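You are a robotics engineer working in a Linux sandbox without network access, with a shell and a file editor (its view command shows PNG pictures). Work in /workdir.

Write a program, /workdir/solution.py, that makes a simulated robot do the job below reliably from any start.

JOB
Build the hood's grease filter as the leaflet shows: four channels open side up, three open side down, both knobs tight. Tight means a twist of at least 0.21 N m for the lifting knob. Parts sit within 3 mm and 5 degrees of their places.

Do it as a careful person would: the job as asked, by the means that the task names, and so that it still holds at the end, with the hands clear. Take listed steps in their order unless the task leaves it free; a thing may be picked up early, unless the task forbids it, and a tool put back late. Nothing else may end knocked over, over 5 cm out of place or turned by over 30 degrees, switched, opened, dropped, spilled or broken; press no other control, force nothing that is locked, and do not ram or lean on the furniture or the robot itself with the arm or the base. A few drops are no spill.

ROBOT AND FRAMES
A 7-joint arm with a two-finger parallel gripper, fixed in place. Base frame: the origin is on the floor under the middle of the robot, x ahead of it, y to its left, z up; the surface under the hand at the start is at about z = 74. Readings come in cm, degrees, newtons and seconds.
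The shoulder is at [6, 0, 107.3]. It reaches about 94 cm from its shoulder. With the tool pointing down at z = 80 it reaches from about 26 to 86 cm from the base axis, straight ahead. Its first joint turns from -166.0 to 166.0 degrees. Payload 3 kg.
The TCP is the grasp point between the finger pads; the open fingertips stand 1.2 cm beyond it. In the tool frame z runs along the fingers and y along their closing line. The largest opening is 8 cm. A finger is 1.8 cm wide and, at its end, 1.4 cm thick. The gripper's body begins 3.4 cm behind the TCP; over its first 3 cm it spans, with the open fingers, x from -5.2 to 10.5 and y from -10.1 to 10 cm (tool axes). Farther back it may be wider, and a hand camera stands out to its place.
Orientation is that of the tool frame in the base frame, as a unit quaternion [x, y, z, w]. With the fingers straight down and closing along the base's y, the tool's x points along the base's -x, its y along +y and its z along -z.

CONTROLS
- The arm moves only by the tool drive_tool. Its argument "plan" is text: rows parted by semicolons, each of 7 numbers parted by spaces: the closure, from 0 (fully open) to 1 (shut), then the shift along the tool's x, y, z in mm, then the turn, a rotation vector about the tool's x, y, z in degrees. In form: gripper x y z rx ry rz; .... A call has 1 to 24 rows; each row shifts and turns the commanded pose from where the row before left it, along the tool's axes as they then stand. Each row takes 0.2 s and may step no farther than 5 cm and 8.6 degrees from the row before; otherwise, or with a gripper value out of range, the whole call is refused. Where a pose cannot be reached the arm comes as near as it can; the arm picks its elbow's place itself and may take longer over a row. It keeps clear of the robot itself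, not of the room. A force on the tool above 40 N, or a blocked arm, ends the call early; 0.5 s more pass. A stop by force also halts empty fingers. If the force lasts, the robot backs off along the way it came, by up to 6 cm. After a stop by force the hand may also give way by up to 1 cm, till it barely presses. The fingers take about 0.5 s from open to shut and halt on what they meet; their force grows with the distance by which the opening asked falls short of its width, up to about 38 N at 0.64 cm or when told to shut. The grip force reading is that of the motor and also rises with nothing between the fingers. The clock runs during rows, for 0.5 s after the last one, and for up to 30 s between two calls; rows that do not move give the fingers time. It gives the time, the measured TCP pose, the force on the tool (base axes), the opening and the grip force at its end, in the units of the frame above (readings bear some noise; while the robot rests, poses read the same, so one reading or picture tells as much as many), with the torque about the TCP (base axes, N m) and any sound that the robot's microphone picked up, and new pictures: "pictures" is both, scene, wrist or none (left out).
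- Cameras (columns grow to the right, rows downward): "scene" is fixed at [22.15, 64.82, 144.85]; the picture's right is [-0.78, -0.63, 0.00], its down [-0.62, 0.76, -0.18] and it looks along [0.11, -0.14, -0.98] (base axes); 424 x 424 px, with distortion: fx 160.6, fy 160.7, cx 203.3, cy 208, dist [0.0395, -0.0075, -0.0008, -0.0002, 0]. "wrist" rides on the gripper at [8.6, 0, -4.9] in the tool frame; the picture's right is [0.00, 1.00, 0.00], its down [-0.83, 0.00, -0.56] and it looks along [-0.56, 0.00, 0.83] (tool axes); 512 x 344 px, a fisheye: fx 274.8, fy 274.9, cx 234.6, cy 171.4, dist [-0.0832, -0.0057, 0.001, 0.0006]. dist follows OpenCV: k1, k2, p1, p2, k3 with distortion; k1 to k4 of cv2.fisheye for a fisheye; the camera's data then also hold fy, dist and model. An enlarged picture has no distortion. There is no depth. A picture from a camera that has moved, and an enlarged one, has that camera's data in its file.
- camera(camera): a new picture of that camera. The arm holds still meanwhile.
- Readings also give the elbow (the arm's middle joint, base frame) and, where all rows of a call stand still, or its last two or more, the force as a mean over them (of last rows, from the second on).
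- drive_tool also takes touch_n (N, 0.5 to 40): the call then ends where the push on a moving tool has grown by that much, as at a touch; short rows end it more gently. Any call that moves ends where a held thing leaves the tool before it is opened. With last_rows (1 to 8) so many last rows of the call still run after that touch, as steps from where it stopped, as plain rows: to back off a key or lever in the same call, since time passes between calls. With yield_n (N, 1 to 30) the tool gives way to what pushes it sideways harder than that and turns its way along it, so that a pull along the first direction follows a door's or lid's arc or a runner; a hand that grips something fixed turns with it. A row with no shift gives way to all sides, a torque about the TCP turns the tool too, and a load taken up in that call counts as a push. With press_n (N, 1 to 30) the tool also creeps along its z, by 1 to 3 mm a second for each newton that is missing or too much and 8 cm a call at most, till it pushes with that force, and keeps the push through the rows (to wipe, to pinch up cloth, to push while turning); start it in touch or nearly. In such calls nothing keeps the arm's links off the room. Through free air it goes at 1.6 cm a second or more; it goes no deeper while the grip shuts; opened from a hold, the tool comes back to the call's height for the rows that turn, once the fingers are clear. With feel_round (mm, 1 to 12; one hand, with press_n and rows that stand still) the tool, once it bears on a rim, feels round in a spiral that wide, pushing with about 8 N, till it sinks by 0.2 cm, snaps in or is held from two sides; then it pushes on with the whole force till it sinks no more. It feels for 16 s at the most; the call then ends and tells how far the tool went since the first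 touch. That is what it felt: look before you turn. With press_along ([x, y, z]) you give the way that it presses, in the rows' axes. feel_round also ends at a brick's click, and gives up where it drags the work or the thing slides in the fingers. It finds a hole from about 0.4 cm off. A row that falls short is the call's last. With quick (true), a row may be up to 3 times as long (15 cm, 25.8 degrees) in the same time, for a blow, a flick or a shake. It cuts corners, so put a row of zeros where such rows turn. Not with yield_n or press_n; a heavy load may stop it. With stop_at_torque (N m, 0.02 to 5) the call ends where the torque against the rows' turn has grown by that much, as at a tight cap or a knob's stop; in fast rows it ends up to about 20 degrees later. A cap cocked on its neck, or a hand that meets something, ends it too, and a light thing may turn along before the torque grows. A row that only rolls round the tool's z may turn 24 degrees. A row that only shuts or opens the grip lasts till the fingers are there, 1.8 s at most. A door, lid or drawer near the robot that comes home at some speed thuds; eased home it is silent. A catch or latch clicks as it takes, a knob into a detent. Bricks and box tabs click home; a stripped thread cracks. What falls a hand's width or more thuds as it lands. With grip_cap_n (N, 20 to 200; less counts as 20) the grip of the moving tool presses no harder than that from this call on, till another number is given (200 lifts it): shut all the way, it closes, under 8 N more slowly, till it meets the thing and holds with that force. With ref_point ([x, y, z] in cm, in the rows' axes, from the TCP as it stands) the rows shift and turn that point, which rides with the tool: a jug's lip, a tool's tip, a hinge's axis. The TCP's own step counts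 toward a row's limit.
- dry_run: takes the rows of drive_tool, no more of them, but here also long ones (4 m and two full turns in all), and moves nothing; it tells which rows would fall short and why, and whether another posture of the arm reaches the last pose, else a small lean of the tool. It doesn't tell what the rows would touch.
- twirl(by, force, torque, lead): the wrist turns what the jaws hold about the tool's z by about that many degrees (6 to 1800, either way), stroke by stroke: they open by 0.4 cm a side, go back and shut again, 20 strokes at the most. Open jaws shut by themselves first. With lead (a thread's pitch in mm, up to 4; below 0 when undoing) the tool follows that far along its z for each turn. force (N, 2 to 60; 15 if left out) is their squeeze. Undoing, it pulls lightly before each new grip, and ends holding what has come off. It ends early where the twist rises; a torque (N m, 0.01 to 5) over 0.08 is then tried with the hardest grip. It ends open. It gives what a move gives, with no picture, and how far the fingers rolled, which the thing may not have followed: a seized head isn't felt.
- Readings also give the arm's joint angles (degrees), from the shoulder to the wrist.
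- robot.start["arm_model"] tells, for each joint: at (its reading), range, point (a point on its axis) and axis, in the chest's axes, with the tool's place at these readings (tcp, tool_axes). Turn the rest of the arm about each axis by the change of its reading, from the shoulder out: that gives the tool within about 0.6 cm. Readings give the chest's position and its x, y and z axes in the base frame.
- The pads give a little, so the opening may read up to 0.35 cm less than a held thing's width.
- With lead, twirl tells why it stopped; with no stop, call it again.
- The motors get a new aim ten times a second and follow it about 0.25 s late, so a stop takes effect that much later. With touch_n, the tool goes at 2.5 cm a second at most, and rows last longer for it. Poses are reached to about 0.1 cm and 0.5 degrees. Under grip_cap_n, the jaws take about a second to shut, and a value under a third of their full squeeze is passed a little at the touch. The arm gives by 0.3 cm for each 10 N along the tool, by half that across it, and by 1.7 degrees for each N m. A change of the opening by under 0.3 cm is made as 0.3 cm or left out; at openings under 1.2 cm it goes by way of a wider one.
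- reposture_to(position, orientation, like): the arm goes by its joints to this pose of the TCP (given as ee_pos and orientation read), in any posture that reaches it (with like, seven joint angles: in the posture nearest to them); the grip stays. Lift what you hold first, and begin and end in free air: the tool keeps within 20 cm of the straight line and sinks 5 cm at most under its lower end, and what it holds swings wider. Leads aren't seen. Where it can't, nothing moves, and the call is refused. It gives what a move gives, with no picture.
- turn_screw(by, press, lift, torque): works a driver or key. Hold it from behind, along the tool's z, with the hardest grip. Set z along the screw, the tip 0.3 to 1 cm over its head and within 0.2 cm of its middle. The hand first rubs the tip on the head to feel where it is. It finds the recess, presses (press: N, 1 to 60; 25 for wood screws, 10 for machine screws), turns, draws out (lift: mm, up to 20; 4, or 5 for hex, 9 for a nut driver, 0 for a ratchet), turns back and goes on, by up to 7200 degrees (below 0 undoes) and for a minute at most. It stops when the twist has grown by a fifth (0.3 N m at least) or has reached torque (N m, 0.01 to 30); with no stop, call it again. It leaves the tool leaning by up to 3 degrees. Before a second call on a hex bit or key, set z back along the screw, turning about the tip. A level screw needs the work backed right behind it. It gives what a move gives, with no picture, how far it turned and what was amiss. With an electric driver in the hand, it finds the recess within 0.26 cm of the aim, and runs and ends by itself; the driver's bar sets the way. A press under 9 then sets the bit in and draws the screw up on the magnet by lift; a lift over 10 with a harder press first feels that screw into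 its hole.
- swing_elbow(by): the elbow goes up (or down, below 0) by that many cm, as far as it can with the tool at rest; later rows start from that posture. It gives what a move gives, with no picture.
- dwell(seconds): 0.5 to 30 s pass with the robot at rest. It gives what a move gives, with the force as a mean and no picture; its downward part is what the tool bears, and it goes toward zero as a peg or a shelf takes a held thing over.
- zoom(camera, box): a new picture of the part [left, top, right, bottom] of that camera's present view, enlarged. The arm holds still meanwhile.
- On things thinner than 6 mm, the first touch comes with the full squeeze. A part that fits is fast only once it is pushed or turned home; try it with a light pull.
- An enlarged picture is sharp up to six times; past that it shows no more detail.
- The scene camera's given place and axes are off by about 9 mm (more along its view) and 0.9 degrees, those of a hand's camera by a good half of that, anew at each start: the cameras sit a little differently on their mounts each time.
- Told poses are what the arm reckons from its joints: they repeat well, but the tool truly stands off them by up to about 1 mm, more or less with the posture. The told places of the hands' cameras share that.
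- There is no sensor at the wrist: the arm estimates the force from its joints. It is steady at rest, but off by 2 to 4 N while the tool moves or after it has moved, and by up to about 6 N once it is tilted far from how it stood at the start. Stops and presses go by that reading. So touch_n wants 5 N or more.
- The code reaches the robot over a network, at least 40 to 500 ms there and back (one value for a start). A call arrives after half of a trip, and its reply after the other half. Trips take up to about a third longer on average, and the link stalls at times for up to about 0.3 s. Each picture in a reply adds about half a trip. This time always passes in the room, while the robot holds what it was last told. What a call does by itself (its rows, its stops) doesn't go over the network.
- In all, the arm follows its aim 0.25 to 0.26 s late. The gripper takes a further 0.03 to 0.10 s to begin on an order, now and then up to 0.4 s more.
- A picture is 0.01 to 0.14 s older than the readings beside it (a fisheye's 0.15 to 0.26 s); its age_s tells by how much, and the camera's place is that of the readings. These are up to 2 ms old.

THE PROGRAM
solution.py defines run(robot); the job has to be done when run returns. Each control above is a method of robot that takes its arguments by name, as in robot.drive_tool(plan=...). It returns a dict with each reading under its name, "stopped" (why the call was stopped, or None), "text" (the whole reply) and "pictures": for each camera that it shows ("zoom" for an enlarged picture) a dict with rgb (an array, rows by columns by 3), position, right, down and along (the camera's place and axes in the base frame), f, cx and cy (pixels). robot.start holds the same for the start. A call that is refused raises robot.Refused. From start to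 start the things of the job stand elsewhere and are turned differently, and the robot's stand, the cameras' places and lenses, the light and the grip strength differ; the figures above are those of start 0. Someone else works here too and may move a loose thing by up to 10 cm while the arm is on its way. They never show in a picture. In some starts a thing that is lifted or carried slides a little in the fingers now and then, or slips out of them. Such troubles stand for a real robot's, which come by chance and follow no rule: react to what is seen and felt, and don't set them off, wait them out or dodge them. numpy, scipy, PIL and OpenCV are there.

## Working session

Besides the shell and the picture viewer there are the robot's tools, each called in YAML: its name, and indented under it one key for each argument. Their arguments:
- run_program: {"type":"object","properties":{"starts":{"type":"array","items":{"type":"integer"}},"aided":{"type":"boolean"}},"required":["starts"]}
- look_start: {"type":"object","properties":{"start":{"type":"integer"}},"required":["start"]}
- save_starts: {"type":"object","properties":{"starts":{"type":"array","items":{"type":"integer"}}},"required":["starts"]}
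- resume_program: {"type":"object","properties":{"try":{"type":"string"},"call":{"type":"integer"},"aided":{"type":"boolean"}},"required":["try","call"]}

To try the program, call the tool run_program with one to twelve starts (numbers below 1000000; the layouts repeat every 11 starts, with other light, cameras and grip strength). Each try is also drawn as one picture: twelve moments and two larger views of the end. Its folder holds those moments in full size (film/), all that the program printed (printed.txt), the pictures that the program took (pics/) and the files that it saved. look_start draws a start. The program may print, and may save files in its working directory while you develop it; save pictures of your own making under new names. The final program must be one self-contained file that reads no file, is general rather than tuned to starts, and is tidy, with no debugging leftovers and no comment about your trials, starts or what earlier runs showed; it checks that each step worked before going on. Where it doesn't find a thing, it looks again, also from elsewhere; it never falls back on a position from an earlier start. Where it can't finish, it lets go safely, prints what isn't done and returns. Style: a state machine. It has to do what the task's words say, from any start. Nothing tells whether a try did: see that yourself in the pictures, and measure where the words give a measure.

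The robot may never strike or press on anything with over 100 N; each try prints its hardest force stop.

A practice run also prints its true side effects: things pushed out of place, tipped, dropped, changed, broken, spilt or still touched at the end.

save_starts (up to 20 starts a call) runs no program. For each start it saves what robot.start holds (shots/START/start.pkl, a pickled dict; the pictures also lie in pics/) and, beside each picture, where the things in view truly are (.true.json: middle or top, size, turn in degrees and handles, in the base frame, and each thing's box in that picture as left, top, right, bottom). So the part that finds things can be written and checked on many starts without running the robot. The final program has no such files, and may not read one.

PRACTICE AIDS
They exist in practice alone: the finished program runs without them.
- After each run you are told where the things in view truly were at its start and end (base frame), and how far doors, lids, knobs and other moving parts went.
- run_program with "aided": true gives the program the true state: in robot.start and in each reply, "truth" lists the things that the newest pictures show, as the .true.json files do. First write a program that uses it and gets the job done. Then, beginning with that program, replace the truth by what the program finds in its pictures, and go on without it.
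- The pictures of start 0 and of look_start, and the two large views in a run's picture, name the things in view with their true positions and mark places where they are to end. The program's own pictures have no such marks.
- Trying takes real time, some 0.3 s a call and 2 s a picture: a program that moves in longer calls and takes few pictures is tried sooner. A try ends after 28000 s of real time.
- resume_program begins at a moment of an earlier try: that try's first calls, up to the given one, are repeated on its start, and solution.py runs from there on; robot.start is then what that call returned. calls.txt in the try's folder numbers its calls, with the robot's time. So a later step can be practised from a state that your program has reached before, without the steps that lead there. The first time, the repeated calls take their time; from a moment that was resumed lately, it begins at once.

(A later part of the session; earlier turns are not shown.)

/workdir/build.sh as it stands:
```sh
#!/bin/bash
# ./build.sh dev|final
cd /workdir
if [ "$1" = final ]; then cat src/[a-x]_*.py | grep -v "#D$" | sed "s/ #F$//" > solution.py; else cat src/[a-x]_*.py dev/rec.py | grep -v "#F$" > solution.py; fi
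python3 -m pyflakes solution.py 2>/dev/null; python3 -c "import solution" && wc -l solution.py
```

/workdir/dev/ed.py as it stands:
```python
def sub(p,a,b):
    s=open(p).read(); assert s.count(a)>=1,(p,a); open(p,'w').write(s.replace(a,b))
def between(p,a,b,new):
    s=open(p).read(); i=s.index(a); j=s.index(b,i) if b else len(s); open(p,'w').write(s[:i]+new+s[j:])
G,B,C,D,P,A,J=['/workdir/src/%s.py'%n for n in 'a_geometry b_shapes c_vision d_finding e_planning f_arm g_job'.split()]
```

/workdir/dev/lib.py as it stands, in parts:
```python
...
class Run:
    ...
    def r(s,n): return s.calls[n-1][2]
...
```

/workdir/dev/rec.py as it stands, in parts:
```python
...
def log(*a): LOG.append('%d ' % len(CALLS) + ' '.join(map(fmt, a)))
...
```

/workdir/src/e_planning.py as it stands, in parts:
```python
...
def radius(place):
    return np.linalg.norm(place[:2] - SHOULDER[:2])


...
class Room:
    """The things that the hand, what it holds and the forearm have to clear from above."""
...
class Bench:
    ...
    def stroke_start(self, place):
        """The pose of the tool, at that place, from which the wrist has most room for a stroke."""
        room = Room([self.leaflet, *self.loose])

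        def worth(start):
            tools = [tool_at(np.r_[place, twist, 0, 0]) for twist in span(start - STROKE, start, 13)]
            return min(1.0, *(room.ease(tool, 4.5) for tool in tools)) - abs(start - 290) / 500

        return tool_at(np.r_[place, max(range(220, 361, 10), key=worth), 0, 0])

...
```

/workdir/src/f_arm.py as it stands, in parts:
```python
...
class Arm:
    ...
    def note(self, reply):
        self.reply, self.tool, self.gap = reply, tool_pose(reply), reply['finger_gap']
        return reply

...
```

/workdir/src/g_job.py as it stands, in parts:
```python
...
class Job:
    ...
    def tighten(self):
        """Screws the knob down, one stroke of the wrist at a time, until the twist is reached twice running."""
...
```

resume_program:
  try: "035_start43"
  call: 327
  aided: true

```text
start 43: the program ran to its end; ended at 938 s after 65 calls; force stops 0; side effects: none; picture: runs/038_start43/film.png
truly, at the start (base frame, cm): 
truly, at the end (base frame, cm): filter frame middle [28.9, 36.1, 77.2], turned 134.0 degrees; baffle channel middle [30.9, 33.9, 75.1], turned 134.0 degrees; baffle channel middle [35.2, 29.6, 75.1], turned -46.0 degrees; baffle channel middle [26.9, 38.4, 75.1], turned 134.0 degrees; baffle channel middle [22.8, 42.7, 75.1], turned -47.0 degrees; baffle channel middle [33.0, 31.9, 77.2], turned -46.0 degrees; baffle channel middle [24.8, 40.6, 77.2], turned -46.0 degrees; baffle channel middle [29.0, 36.2, 77.2], turned 133.0 degrees; spacer comb middle [24.5, 32.0, 76.7], turned -46.0 degrees; end rail middle [36.2, 43.2, 78.6], turned -46.0 degrees; spacer comb middle [33.2, 40.4, 76.7], turned 134.0 degrees; end rail middle [21.5, 29.3, 78.6], turned 133.0 degrees; lifting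 knob middle [21.0, 28.7, 80.5], turned -155.0 degrees; lifting knob middle [71.8, 12.4, 74.9], turned -108.0 degrees
```

```bash
cd /workdir; cut -c1-760 runs/038_start43/log.txt | head -90
```

```text
4 DRY every row is in reach
5 309.56 [0.04 -0.07 0.00] [37.60 3.90 21.90 168.60 -8.80 8.00 -123.50] [-0.80 1.50 2.10] 875.50
6 289.62 [-0.01 -0.05 0.00] [40.40 3.80 19.60 168.60 -7.70 7.90 -104.40] [0.30 0.80 0.30] 876.40
7 269.66 [0.04 0.00 0.00] [43.10 3.80 17.20 168.50 -6.80 7.90 -85.10] [-0.40 -0.50 0.60] 877.30
8 249.28 [0.03 -0.04 0.02] [45.70 3.60 14.80 168.70 -5.80 7.70 -65.40] [0.30 0.10 0.90] 878.20
9 229.40 [-0.00 -0.02 0.03] [48.40 3.60 12.50 168.70 -5.10 7.70 -45.90] [-0.20 0.20 0.10] 879.00
10 209.62 [0.01 -0.05 0.02] [51.00 3.50 10.10 168.80 -4.50 7.60 -26.40] [-0.30 0.30 1.70] 879.90
11 189.63 [0.02 -0.07 0.03] [53.50 3.50 7.70 168.80 -3.90 7.60 -6.80] [-0.70 0.60 1.00] 880.80
12 169.20 [-0.03 -0.05 0.02] [56.10 3.50 5.40 168.80 -3.50 7.70 13.30] [-0.40 0.20 0.60] 881.70
13 149.38 [0.06 0.02 0.03] [58.60 3.60 3.10 168.60 -2.90 7.80 32.80] [0.60 -0.30 2.20] 882.60
14 129.49 [0.04 0.00 0.04] [61.00 3.50 0.90 168.60 -2.20 7.90 52.20] [-0.50 -0.20 0.90] 883.50
15 109.40 [0.03 -0.00 0.02] [63.40 3.50 -1.20 168.50 -1.20 8.00 71.60] [-0.30 0.50 0.50] 884.40
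16 89.54 [0.03 -0.00 0.02] [65.70 3.60 -3.30 168.50 -0.30 8.10 90.80] [1.00 0.30 1.00] 885.20
19 DRY every row is in reach
20 309.49 [0.02 -0.04 -0.03] [36.60 4.00 22.50 168.40 -10.90 8.20 -121.90] [-0.20 -0.10 1.10] 890.70
21 289.41 [0.01 -0.05 -0.03] [39.30 3.90 20.30 168.50 -9.40 8.10 -102.90] [0.20 1.30 1.00] 891.60
22 269.36 [-0.03 -0.04 -0.03] [41.90 3.80 18.10 168.50 -8.00 8.10 -83.90] [1.30 -0.90 0.90] 892.40
23 249.61 [0.01 0.01 -0.02] [44.50 3.80 15.90 168.40 -6.70 8.10 -65.10] [0.90 -0.50 0.80] 893.30
24 229.38 [-0.00 -0.01 -0.01] [47.00 3.70 13.60 168.50 -5.50 8.00 -45.70] [0.60 0.30 0.60] 894.20
25 209.59 [0.01 -0.03 0.00] [49.50 3.60 11.50 168.60 -4.40 7.90 -26.80] [-1.90 1.00 1.20] 895.10
26 189.30 [-0.02 -0.02 0.00] [52.10 3.60 9.20 168.60 -3.60 7.80 -6.90] [1.10 -0.20 0.90] 896.00
27 169.68 [-0.04 -0.03 0.00] [54.60 3.50 7.00 168.70 -2.70 7.80 12.10] [1.80 1.00 1.00] 896.90
28 149.69 [0.05 0.06 0.03] [57.10 3.60 4.70 168.60 -2.00 7.80 31.80] [0.30 0.60 0.60] 897.80
29 129.62 [0.04 -0.02 0.02] [59.60 3.50 2.40 168.60 -1.40 7.80 51.40] [1.90 -0.50 0.90] 898.70
30 109.55 [0.04 -0.02 0.02] [62.10 3.50 0.10 168.60 -0.70 7.80 71.00] [0.30 0.50 1.40] 899.60
31 89.54 [0.03 -0.02 0.02] [64.60 3.50 -2.20 168.60 -0.10 7.90 90.70] [1.10 0.70 1.40] 900.50
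36 DRY every row is in reach
37 309.66 [-0.00 -0.01 0.05] [33.10 3.40 26.20 169.50 -12.70 7.40 -120.60] [1.30 0.30 1.00] 908.30
38 289.57 [-0.00 -0.00 0.06] [35.80 3.20 23.70 169.50 -11.90 7.50 -101.10] [0.30 0.20 0.80] 909.20
39 269.43 [0.04 -0.00 0.01] [38.20 3.30 21.80 169.60 -9.60 7.30 -82.80] [0.40 -0.20 0.50] 910.10
40 249.51 [-0.00 -0.02 0.05] [40.90 3.10 19.40 169.60 -8.90 7.30 -63.20] [1.00 0.80 0.40] 911.00
41 229.84 [-0.00 -0.02 0.06] [43.50 3.00 17.10 169.60 -8.40 7.30 -43.80] [1.50 -0.40 0.20] 911.90
42 209.42 [0.01 -0.00 -0.03] [46.00 3.20 14.50 169.60 -8.60 7.30 -23.20] [0.10 0.40 1.10] 912.80
43 189.56 [-0.00 0.01 -0.03] [47.70 3.20 13.70 169.70 -4.40 7.10 -6.60] [0.50 -0.50 1.20] 913.60
44 169.58 [-0.01 0.01 -0.01] [50.40 3.10 11.20 169.70 -4.10 7.10 13.10] [-0.30 -0.10 0.50] 914.50
45 149.54 [-0.00 0.01 0.01] [53.00 3.00 8.80 169.70 -3.90 7.10 33.20] [1.40 0.10 0.20] 915.50
46 129.27 [-0.03 -0.01 0.01] [55.60 2.90 6.30 169.70 -3.90 7.10 53.40] [0.80 0.90 0.10] 916.40
47 109.28 [-0.04 -0.00 0.01] [58.00 2.90 4.00 169.70 -3.70 7.20 73.50] [0.70 0.80 1.60] 917.30
48 89.85 [-0.00 -0.01 0.01] [59.70 2.90 2.70 169.70 -1.10 7.30 90.90] [0.90 0.90 0.70] 918.30
51 DRY every row is in reach
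52 309.70 [-0.03 0.02 0.02] [32.60 3.50 27.00 169.40 -10.90 7.60 -122.20] [0.60 1.00 1.10] 924.00
53 289.72 [0.02 -0.01 0.02] [35.30 3.40 24.50 169.50 -9.80 7.50 -103.00] [-0.60 -0.50 1.30] 924.90
54 269.59 [0.00 -0.00 0.03] [38.10 3.20 22.10 169.50 -9.00 7.50 -83.50] [0.10 0.90 0.50] 925.80
55 249.64 [0.02 -0.01 0.04] [40.60 3.10 19.80 169.60 -8.10 7.40 -64.10] [0.40 1.50 -0.60] 926.70
56 229.57 [0.00 -0.00 0.02] [43.40 3.20 17.20 169.60 -7.80 7.30 -44.20] [0.30 0.30 1.20] 927.60
57 209.57 [0.00 -0.00 -0.00] [46.10 3.20 14.70 169.60 -7.40 7.30 -24.30] [-0.50 -0.40 0.80] 928.50
58 189.67 [-0.03 0.02 0.01] [48.60 3.10 12.50 169.60 -6.70 7.40 -4.90] [-0.20 0.00 -0.30] 929.40
59 169.54 [-0.03 0.02 0.02] [51.00 3.00 10.30 169.60 -6.00 7.50 14.80] [-0.20 0.70 1.20] 930.40
60 149.52 [-0.01 0.01 0.03] [53.30 3.00 8.20 169.50 -5.30 7.60 34.40] [0.20 -0.10 0.90] 931.20
61 129.61 [-0.02 0.01 0.03] [55.50 2.90 6.30 169.50 -4.40 7.70 53.60] [-1.00 -0.80 0.60] 932.10
62 109.61 [-0.04 0.01 0.02] [57.60 2.90 4.50 169.50 -3.60 7.80 73.00] [-0.50 0.40 0.90] 933.00
63 89.65 [-0.05 -0.00 0.03] [59.20 2.90 3.60 169.70 0.00 7.10 90.10] [-0.10 0.20 -0.10] 933.90
65 real time 53.34 robot time 938.30 NoneType: None
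```

```bash
cd /workdir && cat > /tmp/s.py <<'E'
def tr():
    return [(t['centre'],t['yaw']) for t in arm.reply.get('truth',[]) if 'frame' in t['name'] or ('knob' in t['name'] and t['centre'][2]>78)]
old=arm.twirl
def tw(by,sq):
    j=arm.reply['joint angles']
    if abs(j[2])>20:
        p=arm.tool; r=arm.note(arm.robot.swing_elbow(by=3)); log('swing',j,r['joint angles'],(p,arm.tool),r['text'].split('\n')[-1][:150],r['time_s'])
    s=old(by,sq); log('     ',arm.reply['joint angles']); return s
arm.twirl=tw
log(job.tighten())
E
python3 dev/mk.py 035_start43 327 /tmp/s.py
```

```text
['run', 'tighten'] 11 None [21.0, 28.71, 81.17]
```

resume_program:
  try: "035_start43"
  call: 327
  aided: true

```text
start 43: the program ran to its end; ended at 1110 s after 78 calls; force stops 0; side effects: none; picture: runs/039_start43/film.png
truly, at the start (base frame, cm): 
truly, at the end (base frame, cm): filter frame middle [29.0, 36.1, 77.2], turned 133.0 degrees; baffle channel middle [31.1, 34.0, 75.1], turned 134.0 degrees; baffle channel middle [35.3, 29.7, 75.1], turned -47.0 degrees; baffle channel middle [27.1, 38.4, 75.1], turned 133.0 degrees; baffle channel middle [22.9, 42.7, 75.1], turned -47.0 degrees; baffle channel middle [33.2, 31.9, 77.2], turned -46.0 degrees; baffle channel middle [25.0, 40.6, 77.2], turned -47.0 degrees; baffle channel middle [29.1, 36.2, 77.2], turned 133.0 degrees; spacer comb middle [24.7, 32.1, 76.7], turned -46.0 degrees; end rail middle [36.4, 43.2, 78.6], turned -47.0 degrees; spacer comb middle [33.4, 40.4, 76.7], turned 134.0 degrees; end rail middle [21.7, 29.3, 78.5], turned 133.0 degrees; lifting knob middle [21.2, 28.7, 79.9], turned -174.0 degrees; lifting knob middle [71.8, 12.4, 74.9], turned -108.0 degrees
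```

```bash
cd /workdir; cut -c1-330 runs/039_start43/log.txt | head -70
```

```text
1 twirl 130.00 2 None [-0.17 -0.13 -0.05] [21.03 28.76 80.61] 876.10
1       [60.80 3.90 1.80 168.70 1.90 7.20 88.40]
4 swing [24.00 4.70 33.40 168.10 -17.20 8.20 -98.30] [24.00 4.70 33.40 168.10 -17.20 8.20 -98.30] d[-0.01 0.00 0.01 0.00 0.00 0.00] stops so far: 1, the hardest at 40 N 880.70
5 twirl 130.00 2 None [-0.02 -0.16 0.01] [21.04 28.71 80.64] 888.60
5       [45.10 3.90 15.00 168.50 -7.90 7.80 25.30]
8 swing [21.20 4.50 36.00 168.20 -17.60 8.60 -97.60] [21.20 4.50 36.00 168.20 -17.60 8.60 -97.60] d[-0.01 -0.01 0.00 0.00 0.00 0.00] stops so far: 1, the hardest at 40 N 892.60
9 twirl 130.00 2 None [-0.05 0.08 0.10] [20.98 28.69 80.73] 901.30
9       [41.30 3.70 19.10 168.80 -5.60 7.50 23.80]
12 swing [20.30 4.90 36.40 167.70 -21.50 9.10 -94.50] [20.20 5.00 36.40 167.70 -21.50 9.10 -94.50] d[-0.00 -0.00 0.01 0.11 -0.01 0.00] stops so far: 1, the hardest at 40 N 905.30
13 twirl 130.00 2 None [0.05 0.12 0.01] [21.00 28.74 80.69] 913.20
13       [40.60 4.00 19.20 168.30 -9.20 8.30 26.60]
16 swing [18.20 5.20 37.90 167.80 -22.90 8.70 -93.90] [18.20 5.20 37.90 167.80 -22.90 8.70 -93.90] d[-0.00 0.00 0.01 0.00 0.00 0.00] stops so far: 1, the hardest at 40 N 917.20
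17 twirl 130.00 2 None [-0.24 -0.08 0.01] [20.96 28.78 80.79] 925.10
17       [39.50 3.80 20.10 168.40 -10.50 8.10 27.50]
20 swing [17.50 5.60 37.80 167.60 -25.50 8.40 -92.20] [17.50 5.60 37.80 167.60 -25.50 8.40 -92.20] d[0.00 0.00 0.00 -0.00 0.00 0.11] stops so far: 1, the hardest at 40 N 929.10
21 twirl 130.00 2 None [-0.10 -0.07 -0.03] [20.96 28.79 80.64] 937.30
21       [39.20 4.10 20.30 168.30 -10.40 8.10 27.20]
24 swing [14.80 5.30 40.80 167.70 -23.90 9.00 -93.30] [14.80 5.30 40.80 167.70 -24.00 9.00 -93.30] d[0.01 0.01 0.00 0.00 0.00 0.00] stops so far: 1, the hardest at 40 N 941.40
25 twirl 130.00 2 None [-0.07 0.03 -0.03] [20.64 28.15 80.76] 949.60
25       [36.10 3.10 23.30 169.70 -11.10 7.40 28.30]
25 pull back [-0.37 -0.56]
31 swing [13.10 5.40 42.10 167.80 -25.70 8.90 -92.00] [13.10 5.40 42.10 167.80 -25.70 8.90 -92.00] d[0.00 0.00 0.00 0.00 0.00 0.00] stops so far: 1, the hardest at 40 N 959.50
32 twirl 130.00 2 None [-0.02 0.05 0.02] [21.04 28.80 80.71] 967.40
32       [36.60 4.10 22.60 168.30 -11.60 8.10 27.80]
35 swing [12.40 5.90 42.80 167.50 -25.70 9.20 -91.80] [12.40 5.90 42.80 167.50 -25.70 9.20 -91.80] d[-0.01 0.00 0.00 0.00 0.00 0.00] stops so far: 1, the hardest at 40 N 971.40
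36 twirl 130.00 2 None [-0.09 0.20 -0.04] [21.04 28.74 80.59] 979.30
36       [36.90 4.30 22.10 168.30 -11.60 7.90 28.40]
39 swing [11.30 5.50 44.10 167.80 -24.90 9.30 -92.40] [11.30 5.50 44.10 167.70 -24.90 9.30 -92.40] d[0.01 -0.00 -0.00 0.00 0.00 0.00] stops so far: 1, the hardest at 40 N 983.30
40 twirl 130.00 2 None [-0.07 0.02 -0.06] [21.02 28.69 80.69] 991.20
40       [34.60 4.10 24.50 168.50 -10.90 7.90 27.40]
43 swing [10.10 5.90 44.70 167.60 -26.10 9.10 -91.80] [10.10 5.90 44.70 167.60 -26.10 9.10 -91.80] d[0.00 0.00 0.00 0.00 0.00 0.00] stops so far: 1, the hardest at 40 N 995.10
44 twirl 130.00 2 None [-0.20 0.15 0.06] [20.98 28.68 80.65] 1003.10
44       [34.60 4.10 24.30 168.30 -12.70 8.20 29.00]
47 swing [10.30 6.00 44.30 167.40 -27.80 9.30 -90.40] [10.30 6.00 44.30 167.40 -27.80 9.30 -90.40] d[0.00 0.00 0.00 0.00 0.00 0.00] stops so far: 1, the hardest at 40 N 1007.00
48 twirl 130.00 2 None [0.19 0.09 -0.07] [20.91 28.69 80.62] 1015.20
48       [34.40 4.20 24.60 168.40 -12.40 8.10 28.70]
51 swing [10.10 5.80 44.30 167.70 -28.30 8.70 -90.30] [10.10 5.80 44.30 167.70 -28.30 8.70 -90.30] d[-0.02 -0.01 0.01 -0.11 0.01 -0.11] stops so far: 1, the hardest at 40 N 1019.30
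52 twirl 130.00 2 None [-0.07 -0.17 -0.07] [20.89 28.70 80.73] 1027.20
52       [34.70 4.00 24.00 168.50 -13.80 7.90 30.00]
55 swing [9.60 5.80 45.10 167.80 -26.70 8.80 -91.30] [9.60 5.80 45.10 167.80 -26.70 8.80 -91.30] d[0.01 -0.00 -0.00 0.01 0.11 -0.00] stops so far: 1, the hardest at 40 N 1031.20
56 twirl 130.00 2 None [-0.04 0.10 -0.02] [20.69 28.49 80.85] 1039.20
56       [33.30 3.30 26.50 169.20 -9.70 7.80 27.10]
56 pull back [-0.32 -0.22]
62 swing [11.90 6.00 42.80 167.10 -27.10 9.50 -91.00] [11.90 6.00 42.80 167.10 -27.10 9.50 -91.00] d[0.00 0.00 0.00 0.00 0.00 0.00] stops so far: 1, the hardest at 40 N 1049.30
63 twirl 130.00 2 None [0.02 0.14 -0.02] [20.31 28.50 80.63] 1057.50
63       [35.00 3.70 24.80 169.30 -12.20 7.50 29.60]
63 pull back [-0.70 -0.21]
69 swing [8.30 6.10 46.10 167.60 -27.30 9.10 -91.20] [8.40 6.10 46.10 167.60 -27.30 9.10 -91.20] d[-0.00 -0.01 0.00 0.00 0.00 0.00] stops so far: 1, the hardest at 40 N 1067.30
70 twirl 130.00 2 None [-0.15 -0.22 0.05] [21.31 28.84 80.73] 1075.50
70       [34.40 4.30 24.10 168.20 -12.60 7.70 28.70]
73 swing [8.90 6.20 45.80 167.30 -27.70 9.50 -90.90] [8.90 6.20 45.80 167.30 -27.70 9.50 -90.90] d[-0.01 0.00 0.01 0.00 0.00 0.00] stops so far: 1, the hardest at 40 N 1079.70
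74 twirl 86.00 3 the twist at the wrist rose to the torque asked for [-0.03 -0.07 -0.01] [21.18 28.72 80.73] 1095.60
74       [20.10 4.90 36.40 167.90 -19.50 8.80 -42.00]
77 swing [9.60 5.90 45.20 167.50 -27.40 9.40 -90.40] [9.60 5.90 45.20 167.50 -27.40 9.40 -90.40] d[-0.01 0.00 0.01 0.00 0.00 0.00] stops so far: 1, the hardest at 40 N 1099.00
78 twirl 1.00 2 the twist at the wrist rose to the torque asked for [-0.02 -0.01 -0.04] [21.01 28.69 80.72] 1110.20
78       [9.90 5.90 44.90 167.50 -27.60 9.30 -89.50]
78 State.VERIFY
78 real time 559.63 robot time 1110.20 NoneType: None
```

```bash
cd /workdir && cat > /tmp/e.py <<'E'
exec(open('/workdir/dev/ed.py').read())
sub(P,'''        room = Room([self.leaflet, *self.loose])

        def worth(start):''','''        room = Room([self.leaflet, *self.loose])
        handiest = 290 if radius(place) > 36 else 220  # close in, the elbow has to stay in the arm's plane

        def worth(start):''')
sub(P,"- abs(start - 290) / 500","- abs(start - handiest) / 500")
E
python3 /tmp/e.py; cat > /tmp/s.py <<'E'
old=arm.twirl
def tw(by,sq):
    j=arm.reply['joint angles']
    s=old(by,sq); log('     ',j,arm.reply['joint angles']); return s
arm.twirl=tw
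log(job.tighten())
E
python3 dev/mk.py 035_start43 327 /tmp/s.py
```

```text
['run', 'tighten'] 11 None [21.0, 28.71, 81.17]
```

resume_program:
  try: "035_start43"
  call: 327
  aided: true

```text
start 43: the program ran to its end; ended at 1101 s after 58 calls; force stops 1, the hardest at 40 N; side effects: none; picture: runs/040_start43/film.png
truly, at the start (base frame, cm): 
truly, at the end (base frame, cm): filter frame middle [28.8, 36.0, 77.2], turned 133.0 degrees; baffle channel middle [30.8, 33.8, 75.1], turned 134.0 degrees; baffle channel middle [35.0, 29.5, 75.1], turned -47.0 degrees; baffle channel middle [26.8, 38.3, 75.1], turned 133.0 degrees; baffle channel middle [22.7, 42.6, 75.1], turned -47.0 degrees; baffle channel middle [32.9, 31.8, 77.2], turned -47.0 degrees; baffle channel middle [24.7, 40.5, 77.2], turned -47.0 degrees; baffle channel middle [28.9, 36.1, 77.2], turned 133.0 degrees; spacer comb middle [24.4, 31.9, 76.7], turned -47.0 degrees; end rail middle [36.2, 43.1, 78.6], turned -47.0 degrees; spacer comb middle [33.1, 40.2, 76.7], turned 133.0 degrees; end rail middle [21.5, 29.2, 78.5], turned 133.0 degrees; lifting knob middle [21.0, 28.6, 79.9], turned -173.0 degrees; lifting knob middle [71.8, 12.4, 74.9], turned -108.0 degrees
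```

```bash
cd /workdir; cut -c1-150 $(ls -d runs/* | tail -1)/log.txt | head -70
```

```text
1 twirl 130.00 2 None [-0.12 -0.06 -0.04] [20.96 28.97 80.79] 876.10
1       [51.80 2.40 10.10 169.00 -1.10 8.20 -39.60] [66.30 3.60 -2.60 168.40 4.90 7.70 86.10]
4 twirl 130.00 2 None [0.00 0.17 0.08] [20.90 28.80 80.70] 887.00
4       [45.60 3.60 15.10 168.60 -5.00 8.10 -36.70] [62.70 3.60 -0.10 168.60 -0.40 7.70 91.00]
7 twirl 130.00 2 None [-0.15 -0.08 0.02] [20.99 28.79 80.64] 897.90
7       [41.30 3.90 18.90 168.50 -7.10 7.80 -35.30] [59.80 3.70 2.30 168.50 -1.80 7.70 91.20]
10 twirl 130.00 2 None [0.11 -0.09 -0.07] [20.90 28.80 80.72] 909.10
10       [38.00 3.70 21.80 168.40 -8.40 8.40 -34.30] [55.20 3.60 6.90 168.60 -1.20 7.80 90.90]
13 twirl 130.00 2 None [-0.04 0.02 -0.03] [20.93 28.81 80.74] 920.00
13       [35.20 4.10 23.90 168.20 -11.50 8.50 -32.20] [53.10 3.60 8.60 168.50 -2.60 8.00 91.60]
16 twirl 130.00 2 None [0.07 -0.08 -0.01] [20.95 28.79 80.65] 931.20
16       [33.20 4.20 25.70 168.10 -12.10 8.70 -31.60] [52.70 3.80 8.70 168.50 -4.20 7.80 93.30]
19 twirl 130.00 2 None [0.03 -0.14 0.00] [20.97 28.78 80.73] 942.40
19       [31.40 4.30 26.80 168.20 -15.00 8.40 -29.60] [50.60 3.60 10.40 168.40 -5.90 8.20 94.10]
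22 twirl 130.00 2 None [0.09 -0.10 -0.12] [20.94 28.80 80.65] 953.40
22       [30.10 4.40 27.80 168.10 -16.20 8.40 -28.60] [50.70 3.90 10.30 168.50 -5.90 7.60 94.50]
25 twirl 130.00 2 None [-0.19 -0.03 0.09] [20.99 28.76 80.69] 964.30
25       [28.60 4.30 29.50 168.40 -15.70 8.00 -29.10] [48.80 3.70 12.00 168.50 -5.90 7.90 94.30]
28 twirl 130.00 2 None [-0.08 0.01 -0.20] [21.00 28.74 80.67] 975.50
28       [27.40 4.40 30.80 168.30 -14.40 8.00 -30.10] [49.20 3.80 11.50 168.50 -6.20 7.70 94.60]
31 twirl 130.00 2 None [-0.11 0.07 0.10] [20.94 28.79 80.65] 986.70
31       [27.10 4.50 31.00 168.20 -14.20 8.40 -30.60] [48.90 3.80 11.90 168.50 -6.40 7.80 94.70]
34 twirl 130.00 2 None [-0.06 0.05 0.07] [20.95 28.81 80.72] 997.90
34       [26.60 4.30 31.60 168.20 -13.90 8.70 -30.90] [47.00 3.80 13.90 168.40 -5.20 8.00 93.70]
37 twirl 130.00 2 None [-0.12 -0.14 -0.09] [20.97 28.76 80.75] 1009.10
37       [26.60 4.20 31.70 168.20 -14.10 8.80 -30.40] [46.80 3.70 13.80 168.50 -6.40 7.90 94.40]
40 twirl 130.00 2 None [-0.01 -0.11 -0.03] [20.86 28.72 80.74] 1020.20
40       [25.30 4.50 32.40 168.10 -15.10 8.60 -29.50] [45.90 3.60 14.80 168.60 -6.90 8.00 95.20]
43 twirl 130.00 2 None [0.02 -0.02 -0.02] [21.05 28.66 80.64] 1031.20
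43       [24.90 4.60 32.70 168.10 -16.40 8.60 -28.50] [46.20 3.80 14.20 168.60 -6.40 7.80 94.40]
46 twirl 130.00 2 None [-0.10 0.01 -0.05] [21.01 28.65 80.65] 1042.10
46       [24.70 4.70 32.90 168.00 -17.10 8.70 -27.90] [46.00 3.80 14.30 168.50 -7.30 8.00 95.10]
49 twirl 130.00 3 None [0.08 0.15 0.01] [20.63 28.66 80.72] 1063.10
49       [24.00 4.50 33.60 168.10 -16.60 8.60 -28.30] [39.70 3.70 20.30 168.90 -10.70 7.70 58.10]
49 pull back [-0.38 -0.05]
55 twirl 52.00 2 the twist at the wrist rose to the torque asked for [-0.11 -0.08 0.08] [21.02 28.67 80.71] 1087.70
55       [24.00 4.50 33.60 168.10 -16.20 8.50 -28.50] [33.60 4.10 25.20 168.50 -12.60 8.00 22.30]
58 twirl 1.00 2 the twist at the wrist rose to the torque asked for [0.13 -0.12 -0.11] [20.97 28.68 80.70] 1101.00
58       [24.10 4.60 33.20 168.20 -17.00 8.30 -27.90] [24.20 4.60 33.20 168.30 -17.30 8.00 -27.80]
58 State.VERIFY
58 real time 441.72 robot time 1101.00 NoneType: None
```

```bash
cd /workdir && ./build.sh dev && rm -rf tmp/src_v041 && cp -r src tmp/src_v041
```

```text
1725 solution.py
```

run_program:
  starts: [44,45,46,47,48,49,50,51,52,53,54]

```text
start 44: the program ran to its end; ended at 1318 s after 440 calls; force stops 1, the hardest at 40 N; side effects: none; picture: runs/041_start44/film.png
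truly, at the start (base frame, cm): filter frame middle [34.2, 46.3, 77.2], turned -140.0 degrees; baffle channel middle [14.4, 54.8, 74.8], turned -26.0 degrees; baffle channel middle [46.3, 21.9, 74.8], turned -44.0 degrees; baffle channel middle [2.5, 65.2, 74.8], turned -42.0 degrees; baffle channel middle [-2.8, 79.5, 74.8], turned 24.0 degrees; baffle channel middle [41.6, 26.0, 74.8], turned 138.0 degrees; baffle channel middle [8.8, 61.2, 74.8], turned 135.0 degrees; baffle channel middle [52.3, 14.7, 74.8], turned 141.0 degrees; spacer comb middle [18.2, 76.2, 74.8], turned -49.0 degrees; end rail middle [60.3, 30.4, 74.4], turned -46.0 degrees; spacer comb middle [30.2, 82.6, 74.8], turned 148.0 degrees; end rail middle [65.9, 35.5, 74.4], turned -47.0 degrees; lifting knob middle [71.3, 10.6, 74.9], turned 57.0 degrees; lifting knob middle [64.5, 15.7, 74.9], turned -148.0 degrees
truly, at the end (base frame, cm): filter frame middle [36.2, 44.4, 77.2], turned -141.0 degrees; baffle channel middle [38.5, 46.3, 75.1], turned -141.0 degrees; baffle channel middle [29.1, 38.8, 75.1], turned 39.0 degrees; baffle channel middle [33.8, 42.6, 75.1], turned 39.0 degrees; baffle channel middle [43.3, 50.0, 75.1], turned 39.0 degrees; baffle channel middle [40.9, 48.1, 77.2], turned -141.0 degrees; baffle channel middle [31.4, 40.6, 77.2], turned -141.0 degrees; baffle channel middle [36.1, 44.4, 77.2], turned -141.0 degrees; spacer comb middle [39.9, 39.7, 76.7], turned -141.0 degrees; end rail middle [42.6, 36.4, 78.5], turned -141.0 degrees; spacer comb middle [32.5, 49.1, 76.7], turned 39.0 degrees; end rail middle [30.0, 52.2, 78.5], turned 38.0 degrees; lifting knob middle [29.5, 52.8, 79.9], turned 87.0 degrees; lifting knob middle [43.0, 35.9, 79.9], turned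 -120.0 degrees; leaflet middle [63.5, 62.0, 87.3], turned -41.0 degrees
The filter is built and both knobs are tight.

start 45: the program ran to its end; ended at 1261 s after 452 calls; force stops 0; side effects: none; picture: runs/041_start45/film.png
truly, at the start (base frame, cm): filter frame middle [40.3, 46.5, 77.2], turned -46.0 degrees; baffle channel middle [20.6, 54.5, 74.8], turned -51.0 degrees; baffle channel middle [52.4, 22.3, 74.8], turned -46.0 degrees; baffle channel middle [11.3, 65.0, 74.8], turned -47.0 degrees; baffle channel middle [1.3, 76.8, 74.8], turned -135.0 degrees; baffle channel middle [48.8, 28.3, 74.8], turned 135.0 degrees; baffle channel middle [15.9, 61.2, 74.8], turned 135.0 degrees; baffle channel middle [58.7, 15.7, 74.8], turned 130.0 degrees; spacer comb middle [22.7, 72.4, 74.8], turned -47.0 degrees; end rail middle [66.7, 31.9, 74.4], turned -54.0 degrees; spacer comb middle [36.0, 74.2, 74.8], turned -55.0 degrees; end rail middle [75.2, 33.5, 74.4], turned 135.0 degrees; lifting knob middle [59.2, 6.6, 74.9], turned 150.0 degrees; lifting knob middle [81.9, 41.2, 74.9], turned 76.0 degrees
truly, at the end (base frame, cm): filter frame middle [40.2, 46.4, 77.2], turned -46.0 degrees; baffle channel middle [42.5, 44.3, 75.1], turned 134.0 degrees; baffle channel middle [38.1, 48.5, 75.1], turned 134.0 degrees; baffle channel middle [46.5, 39.8, 75.1], turned -46.0 degrees; baffle channel middle [34.0, 52.9, 75.1], turned 134.0 degrees; baffle channel middle [44.4, 42.2, 77.2], turned 134.0 degrees; baffle channel middle [36.0, 50.7, 77.2], turned 134.0 degrees; baffle channel middle [40.3, 46.5, 77.2], turned 135.0 degrees; spacer comb middle [35.9, 42.3, 76.7], turned -45.0 degrees; end rail middle [33.0, 39.4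, 78.5], turned 134.0 degrees; spacer comb middle [44.5, 50.6, 76.7], turned -46.0 degrees; end rail middle [47.5, 53.4, 78.5], turned -46.0 degrees; lifting knob middle [32.5, 38.9, 79.9], turned 179.0 degrees; lifting knob middle [47.9, 53.9, 79.9], turned 106.0 degrees; leaflet middle [65.1, 69.9, 87.3], turned -51.0 degrees
The filter is built and both knobs are tight.

start 46: the program ran to its end; ended at 1255 s after 436 calls; force stops 0; side effects: none; picture: runs/041_start46/film.png
truly, at the start (base frame, cm): filter frame middle [46.7, 19.4, 77.2], turned 7.0 degrees; baffle channel middle [45.9, 37.7, 74.8], turned -83.0 degrees; baffle channel middle [45.5, -5.5, 74.8], turned 93.0 degrees; baffle channel middle [41.4, 55.3, 74.8], turned -84.0 degrees; baffle channel middle [52.3, 71.3, 74.8], turned 0.0 degrees; baffle channel middle [44.4, 1.5, 74.8], turned 87.0 degrees; baffle channel middle [44.2, 46.6, 74.8], turned 97.0 degrees; baffle channel middle [43.8, -16.6, 74.8], turned 92.0 degrees; spacer comb middle [60.4, 51.7, 74.8], turned -95.0 degrees; end rail middle [60.1, -9.2, 74.4], turned -92.0 degrees; spacer comb middle [67.8, 55.2, 74.8], turned 87.0 degrees; end rail middle [72.4, -6.8, 74.4], turned -70.0 degrees; lifting knob middle [42.0, -27.7, 74.9], turned -63.0 degrees; lifting knob middle [52.0, -24.0, 74.9], turned 121.0 degrees
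truly, at the end (base frame, cm): filter frame middle [46.6, 19.5, 77.2], turned 7.0 degrees; baffle channel middle [43.6, 19.1, 75.1], turned -173.0 degrees; baffle channel middle [37.6, 18.4, 75.1], turned -174.0 degrees; baffle channel middle [55.6, 20.6, 75.1], turned -173.0 degrees; baffle channel middle [49.5, 19.8, 75.1], turned 7.0 degrees; baffle channel middle [52.6, 20.1, 77.2], turned -173.0 degrees; baffle channel middle [40.6, 18.8, 77.2], turned -173.0 degrees; baffle channel middle [46.6, 19.5, 77.2], turned -173.0 degrees; spacer comb middle [47.3, 13.5, 76.7], turned -173.0 degrees; end rail middle [47.8, 9.5, 78.5], turned -173.0 degrees; spacer comb middle [45.9, 25.4, 76.7], turned 7.0 degrees; end rail middle [45.5, 29.4, 78.5], turned 7.0 degrees; lifting knob middle [47.8, 8.7, 79.9], turned -46.0 degrees; lifting knob middle [45.4, 30.2, 79.9], turned 180.0 degrees
The filter is built and both knobs are tight.

start 47: the program ran to its end; ended at 1320 s after 482 calls; force stops 0; side effects: none; picture: runs/041_start47/film.png
truly, at the start (base frame, cm): 
truly, at the end (base frame, cm): filter frame middle [33.9, 38.4, 77.2], turned 137.0 degrees; baffle channel middle [36.3, 36.4, 75.1], turned -43.0 degrees; baffle channel middle [40.4, 32.1, 75.1], turned -43.0 degrees; baffle channel middle [27.4, 44.6, 75.1], turned -44.0 degrees; baffle channel middle [31.7, 40.5, 75.1], turned -43.0 degrees; baffle channel middle [38.4, 34.3, 77.2], turned 137.0 degrees; baffle channel middle [29.7, 42.5, 77.2], turned 137.0 degrees; baffle channel middle [34.0, 38.5, 77.2], turned 137.0 degrees; spacer comb middle [29.8, 34.0, 76.7], turned -43.0 degrees; end rail middle [27.0, 31.1, 78.5], turned 137.0 degrees; spacer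 comb middle [38.0, 42.8, 76.7], turned -43.0 degrees; end rail middle [40.9, 45.7, 78.5], turned -43.0 degrees; lifting knob middle [41.3, 46.2, 79.9], turned -164.0 degrees; lifting knob middle [26.6, 30.5, 79.9], turned -85.0 degrees
The filter is built and both knobs are tight.

start 48: the program ran to its end; ended at 1299 s after 477 calls; force stops 0; side effects: none; picture: runs/041_start48/film.png
truly, at the start (base frame, cm): 
truly, at the end (base frame, cm): filter frame middle [32.0, 37.7, 77.2], turned -136.0 degrees; baffle channel middle [38.4, 44.0, 75.1], turned 44.0 degrees; baffle channel middle [34.0, 39.8, 75.1], turned 44.0 degrees; baffle channel middle [25.5, 31.5, 75.1], turned -136.0 degrees; baffle channel middle [29.8, 35.7, 75.1], turned 45.0 degrees; baffle channel middle [27.6, 33.5, 77.2], turned -135.0 degrees; baffle channel middle [36.1, 41.9, 77.2], turned -135.0 degrees; baffle channel middle [31.9, 37.7, 77.2], turned -135.0 degrees; spacer comb middle [36.2, 33.4, 76.7], turned -136.0 degrees; end rail middle [39.1, 30.5, 78.5], turned -136.0 degrees; spacer comb middle [27.7, 42.0, 76.7], turned 44.0 degrees; end rail middle [25.0, 44.9, 78.5], turned 44.0 degrees; lifting knob middle [39.5, 30.0, 79.9], turned -136.0 degrees; lifting knob middle [24.5, 45.4, 79.9], turned 128.0 degrees
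The filter is built and both knobs are tight.

start 49: the program ran to its end; ended at 1195 s after 430 calls; force stops 1, the hardest at 40 N; side effects: none; picture: runs/041_start49/film.png
truly, at the start (base frame, cm): 
truly, at the end (base frame, cm): filter frame middle [28.5, 39.4, 77.2], turned -46.0 degrees; baffle channel middle [30.7, 37.3, 75.1], turned 134.0 degrees; baffle channel middle [22.3, 46.0, 75.1], turned 134.0 degrees; baffle channel middle [26.5, 41.7, 75.1], turned -46.0 degrees; baffle channel middle [34.9, 32.9, 75.1], turned 134.0 degrees; baffle channel middle [32.8, 35.2, 77.2], turned 134.0 degrees; baffle channel middle [24.4, 43.8, 77.2], turned 134.0 degrees; baffle channel middle [28.5, 39.5, 77.2], turned 134.0 degrees; spacer comb middle [24.2, 35.3, 76.7], turned -46.0 degrees; end rail middle [35.8, 46.5, 78.5], turned -46.0 degrees; spacer comb middle [32.9, 43.7, 76.7], turned 134.0 degrees; end rail middle [21.3, 32.5, 78.5], turned 134.0 degrees; lifting knob middle [36.3, 46.9, 79.9], turned -58.0 degrees; lifting knob middle [20.7, 32.0, 79.9], turned 149.0 degrees; leaflet middle [47.2, 61.6, 87.3], turned -42.0 degrees
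The filter is built and both knobs are tight.

start 50: the program ran to its end; ended at 1295 s after 438 calls; force stops 1, the hardest at 40 N; side effects: none; picture: runs/041_start50/film.png
truly, at the start (base frame, cm): filter frame middle [48.3, 9.0, 77.2], turned 175.0 degrees; baffle channel middle [44.9, 27.5, 74.8], turned -80.0 degrees; baffle channel middle [43.1, -17.4, 74.8], turned -84.0 degrees; baffle channel middle [51.6, 63.1, 74.8], turned -86.0 degrees; baffle channel middle [42.6, 49.8, 74.8], turned 71.0 degrees; baffle channel middle [41.2, -9.2, 74.8], turned 90.0 degrees; baffle channel middle [45.7, 36.4, 74.8], turned 87.0 degrees; baffle channel middle [42.2, -24.9, 74.8], turned 89.0 degrees; spacer comb middle [58.5, 42.5, 74.8], turned -90.0 degrees; end rail middle [60.2, -19.0, 74.4], turned -83.0 degrees; spacer comb middle [64.7, 38.6, 74.8], turned -87.0 degrees; end rail middle [79.2, -23.7, 74.4], turned -128.0 degrees; lifting knob middle [36.1, -38.2, 74.9], turned 129.0 degrees; lifting knob middle [42.6, -31.7, 74.9], turned -57.0 degrees; leaflet middle [78.0, 14.5, 87.3], turned -88.0 degrees
truly, at the end (base frame, cm): filter frame middle [48.3, 9.0, 77.2], turned 175.0 degrees; baffle channel middle [57.4, 8.2, 75.1], turned -4.0 degrees; baffle channel middle [39.5, 9.9, 75.1], turned -5.0 degrees; baffle channel middle [51.4, 8.8, 75.1], turned -5.0 degrees; baffle channel middle [45.4, 9.3, 75.1], turned -4.0 degrees; baffle channel middle [54.4, 8.5, 77.2], turned 176.0 degrees; baffle channel middle [42.4, 9.5, 77.2], turned 176.0 degrees; baffle channel middle [48.4, 9.1, 77.2], turned 176.0 degrees; spacer comb middle [47.9, 3.0, 76.7], turned 175.0 degrees; end rail middle [49.3, 19.1, 78.5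], turned -5.0 degrees; spacer comb middle [48.9, 15.0, 76.7], turned 176.0 degrees; end rail middle [47.6, -1.0, 78.5], turned 175.0 degrees; lifting knob middle [49.2, 19.8, 79.9], turned 167.0 degrees; lifting knob middle [47.5, -1.7, 79.9], turned -47.0 degrees; leaflet middle [78.0, 14.5, 87.3], turned -88.0 degrees
The filter is built and both knobs are tight.

start 51: the program ran to its end; ended at 1505 s after 527 calls; force stops 0; side effects: none; picture: runs/041_start51/film.png
truly, at the start (base frame, cm): 
truly, at the end (base frame, cm): filter frame middle [29.8, 43.6, 77.2], turned -152.0 degrees; baffle channel middle [32.5, 45.1, 75.1], turned -152.0 degrees; baffle channel middle [21.8, 39.5, 75.1], turned 28.0 degrees; baffle channel middle [27.2, 42.3, 75.1], turned -152.0 degrees; baffle channel middle [37.8, 48.0, 75.1], turned 28.0 degrees; baffle channel middle [24.6, 41.0, 77.2], turned -152.0 degrees; baffle channel middle [35.0, 46.5, 77.2], turned 28.0 degrees; baffle channel middle [29.7, 43.7, 77.2], turned -151.0 degrees; spacer comb middle [32.7, 38.4, 76.7], turned -152.0 degrees; end rail middle [34.6, 34.8, 78.5], turned -152.0 degrees; spacer comb middle [27.0, 48.9, 76.7], turned -152.0 degrees; end rail middle [25.1, 52.6, 78.5], turned 28.0 degrees; lifting knob middle [24.7, 53.2, 79.9], turned -61.0 degrees; lifting knob middle [34.8, 34.1, 79.9], turned -128.0 degrees; leaflet middle [53.4, 69.7, 87.3], turned -55.0 degrees
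The filter is built and both knobs are tight.

start 52: the program ran to its end; ended at 1175 s after 421 calls; force stops 0; side effects: none; picture: runs/041_start52/film.png
truly, at the start (base frame, cm): 
truly, at the end (base frame, cm): filter frame middle [47.5, 9.0, 77.2], turned 4.0 degrees; baffle channel middle [50.5, 9.2, 75.1], turned -176.0 degrees; baffle channel middle [38.4, 8.4, 75.1], turned 4.0 degrees; baffle channel middle [44.5, 8.8, 75.1], turned -175.0 degrees; baffle channel middle [56.5, 9.8, 75.1], turned -176.0 degrees; baffle channel middle [41.4, 8.7, 77.2], turned -176.0 degrees; baffle channel middle [53.4, 9.5, 77.2], turned -175.0 degrees; baffle channel middle [47.4, 9.0, 77.2], turned -176.0 degrees; spacer comb middle [47.0, 15.0, 76.7], turned -176.0 degrees; end rail middle [48.3, -1.1, 78.5], turned -176.0 degrees; spacer comb middle [47.9, 3.0, 76.7], turned 4.0 degrees; end rail middle [46.8, 19.0, 78.5], turned 4.0 degrees; lifting knob middle [46.7, 19.7, 79.9], turned -151.0 degrees; lifting knob middle [48.2, -1.8, 79.9], turned 84.0 degrees
The filter is built and both knobs are tight.

start 53: the program ran to its end; ended at 1222 s after 464 calls; force stops 0; side effects: none; picture: runs/041_start53/film.png
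truly, at the start (base frame, cm): filter frame middle [49.5, 20.8, 77.2], turned 176.0 degrees; baffle channel middle [45.0, 37.7, 74.8], turned -92.0 degrees; baffle channel middle [44.2, -7.5, 74.8], turned -88.0 degrees; baffle channel middle [42.4, 55.2, 74.8], turned -100.0 degrees; baffle channel middle [37.4, 73.1, 74.8], turned 166.0 degrees; baffle channel middle [45.0, -0.2, 74.8], turned 91.0 degrees; baffle channel middle [45.2, 46.3, 74.8], turned 98.0 degrees; baffle channel middle [45.1, -15.3, 74.8], turned 82.0 degrees; spacer comb middle [59.0, 50.5, 74.8], turned -90.0 degrees; end rail middle [58.9, -12.7, 74.4], turned -90.0 degrees; spacer comb middle [73.9, 52.0, 74.8], turned 163.0 degrees; end rail middle [73.2, -16.3, 74.4], turned -105.0 degrees; lifting knob middle [44.1, -28.4, 74.9], turned 179.0 degrees; lifting knob middle [37.2, -27.5, 74.9], turned 101.0 degrees
truly, at the end (base frame, cm): filter frame middle [49.4, 20.8, 77.2], turned 176.0 degrees; baffle channel middle [52.5, 20.6, 75.1], turned 176.0 degrees; baffle channel middle [58.4, 20.1, 75.1], turned -4.0 degrees; baffle channel middle [46.4, 21.0, 75.1], turned 177.0 degrees; baffle channel middle [40.4, 21.3, 75.1], turned 176.0 degrees; baffle channel middle [43.4, 21.2, 77.2], turned 177.0 degrees; baffle channel middle [55.3, 20.5, 77.2], turned 176.0 degrees; baffle channel middle [49.4, 20.7, 77.2], turned 176.0 degrees; spacer comb middle [49.0, 14.8, 76.7], turned 176.0 degrees; end rail middle [50.0, 30.8, 78.5], turned -4.0 degrees; spacer comb middle [49.8, 26.8, 76.7], turned -4.0 degrees; end rail middle [48.8, 10.8, 78.5], turned 176.0 degrees; lifting knob middle [50.1, 31.6, 79.9], turned -110.0 degrees; lifting knob middle [48.7, 10.0, 79.9], turned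 145.0 degrees; leaflet middle [79.3, 20.6, 87.3], turned -98.0 degrees
The filter is built and both knobs are tight.

start 54: the program ran to its end; ended at 1321 s after 427 calls; force stops 0; side effects: none; picture: runs/041_start54/film.png
truly, at the start (base frame, cm): 
truly, at the end (base frame, cm): filter frame middle [29.5, 36.7, 77.2], turned 134.0 degrees; baffle channel middle [31.6, 34.7, 75.1], turned -46.0 degrees; baffle channel middle [35.7, 30.3, 75.1], turned -46.0 degrees; baffle channel middle [27.6, 38.9, 75.1], turned 134.0 degrees; baffle channel middle [23.3, 43.3, 75.1], turned -46.0 degrees; baffle channel middle [33.7, 32.5, 77.2], turned -46.0 degrees; baffle channel middle [25.4, 41.2, 77.2], turned -47.0 degrees; baffle channel middle [29.6, 36.8, 77.2], turned 134.0 degrees; spacer comb middle [25.1, 32.6, 76.7], turned -46.0 degrees; end rail middle [36.7, 43.8, 78.5], turned -46.0 degrees; spacer comb middle [33.8, 40.8, 76.7], turned -46.0 degrees; end rail middle [22.2, 29.8, 78.5], turned 134.0 degrees; lifting knob middle [21.7, 29.3, 79.9], turned -165.0 degrees; lifting knob middle [37.3, 44.2, 79.9], turned -79.0 degrees
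The filter is built and both knobs are tight.
```

```bash
cd /workdir; cat build.sh; wc -l src/*.py; ls runs | tail -15; grep -n "laid\|WHEEL\|UPENDED" src/*.py dev/*.py
```

```text
#!/bin/bash
# ./build.sh dev|final
cd /workdir
if [ "$1" = final ]; then cat src/[a-x]_*.py | grep -v "#D$" | sed "s/ #F$//" > solution.py; else cat src/[a-x]_*.py dev/rec.py | grep -v "#F$" > solution.py; fi
python3 -m pyflakes solution.py 2>/dev/null; python3 -c "import solution" && wc -l solution.py
   94 src/a_geometry.py
  146 src/b_shapes.py
  197 src/c_vision.py
  267 src/d_finding.py
  379 src/e_planning.py
  127 src/f_arm.py
  484 src/g_job.py
 1694 total
037_start43
038_start43
039_start43
040_start43
041_start44
041_start45
041_start46
041_start47
041_start48
041_start49
041_start50
041_start51
041_start52
041_start53
041_start54
src/b_shapes.py:118:def laid(shape, pose, name):
src/b_shapes.py:125:WHEEL = laid(KNOB, nudge([1.15, 0, 1.44, 0, -90, 0]), 'lifting knob (on its side)')
src/b_shapes.py:126:UPENDED = laid(KNOB, nudge([0, 0, 1.8, 0, 180, 0]), 'lifting knob (upside down)')
```

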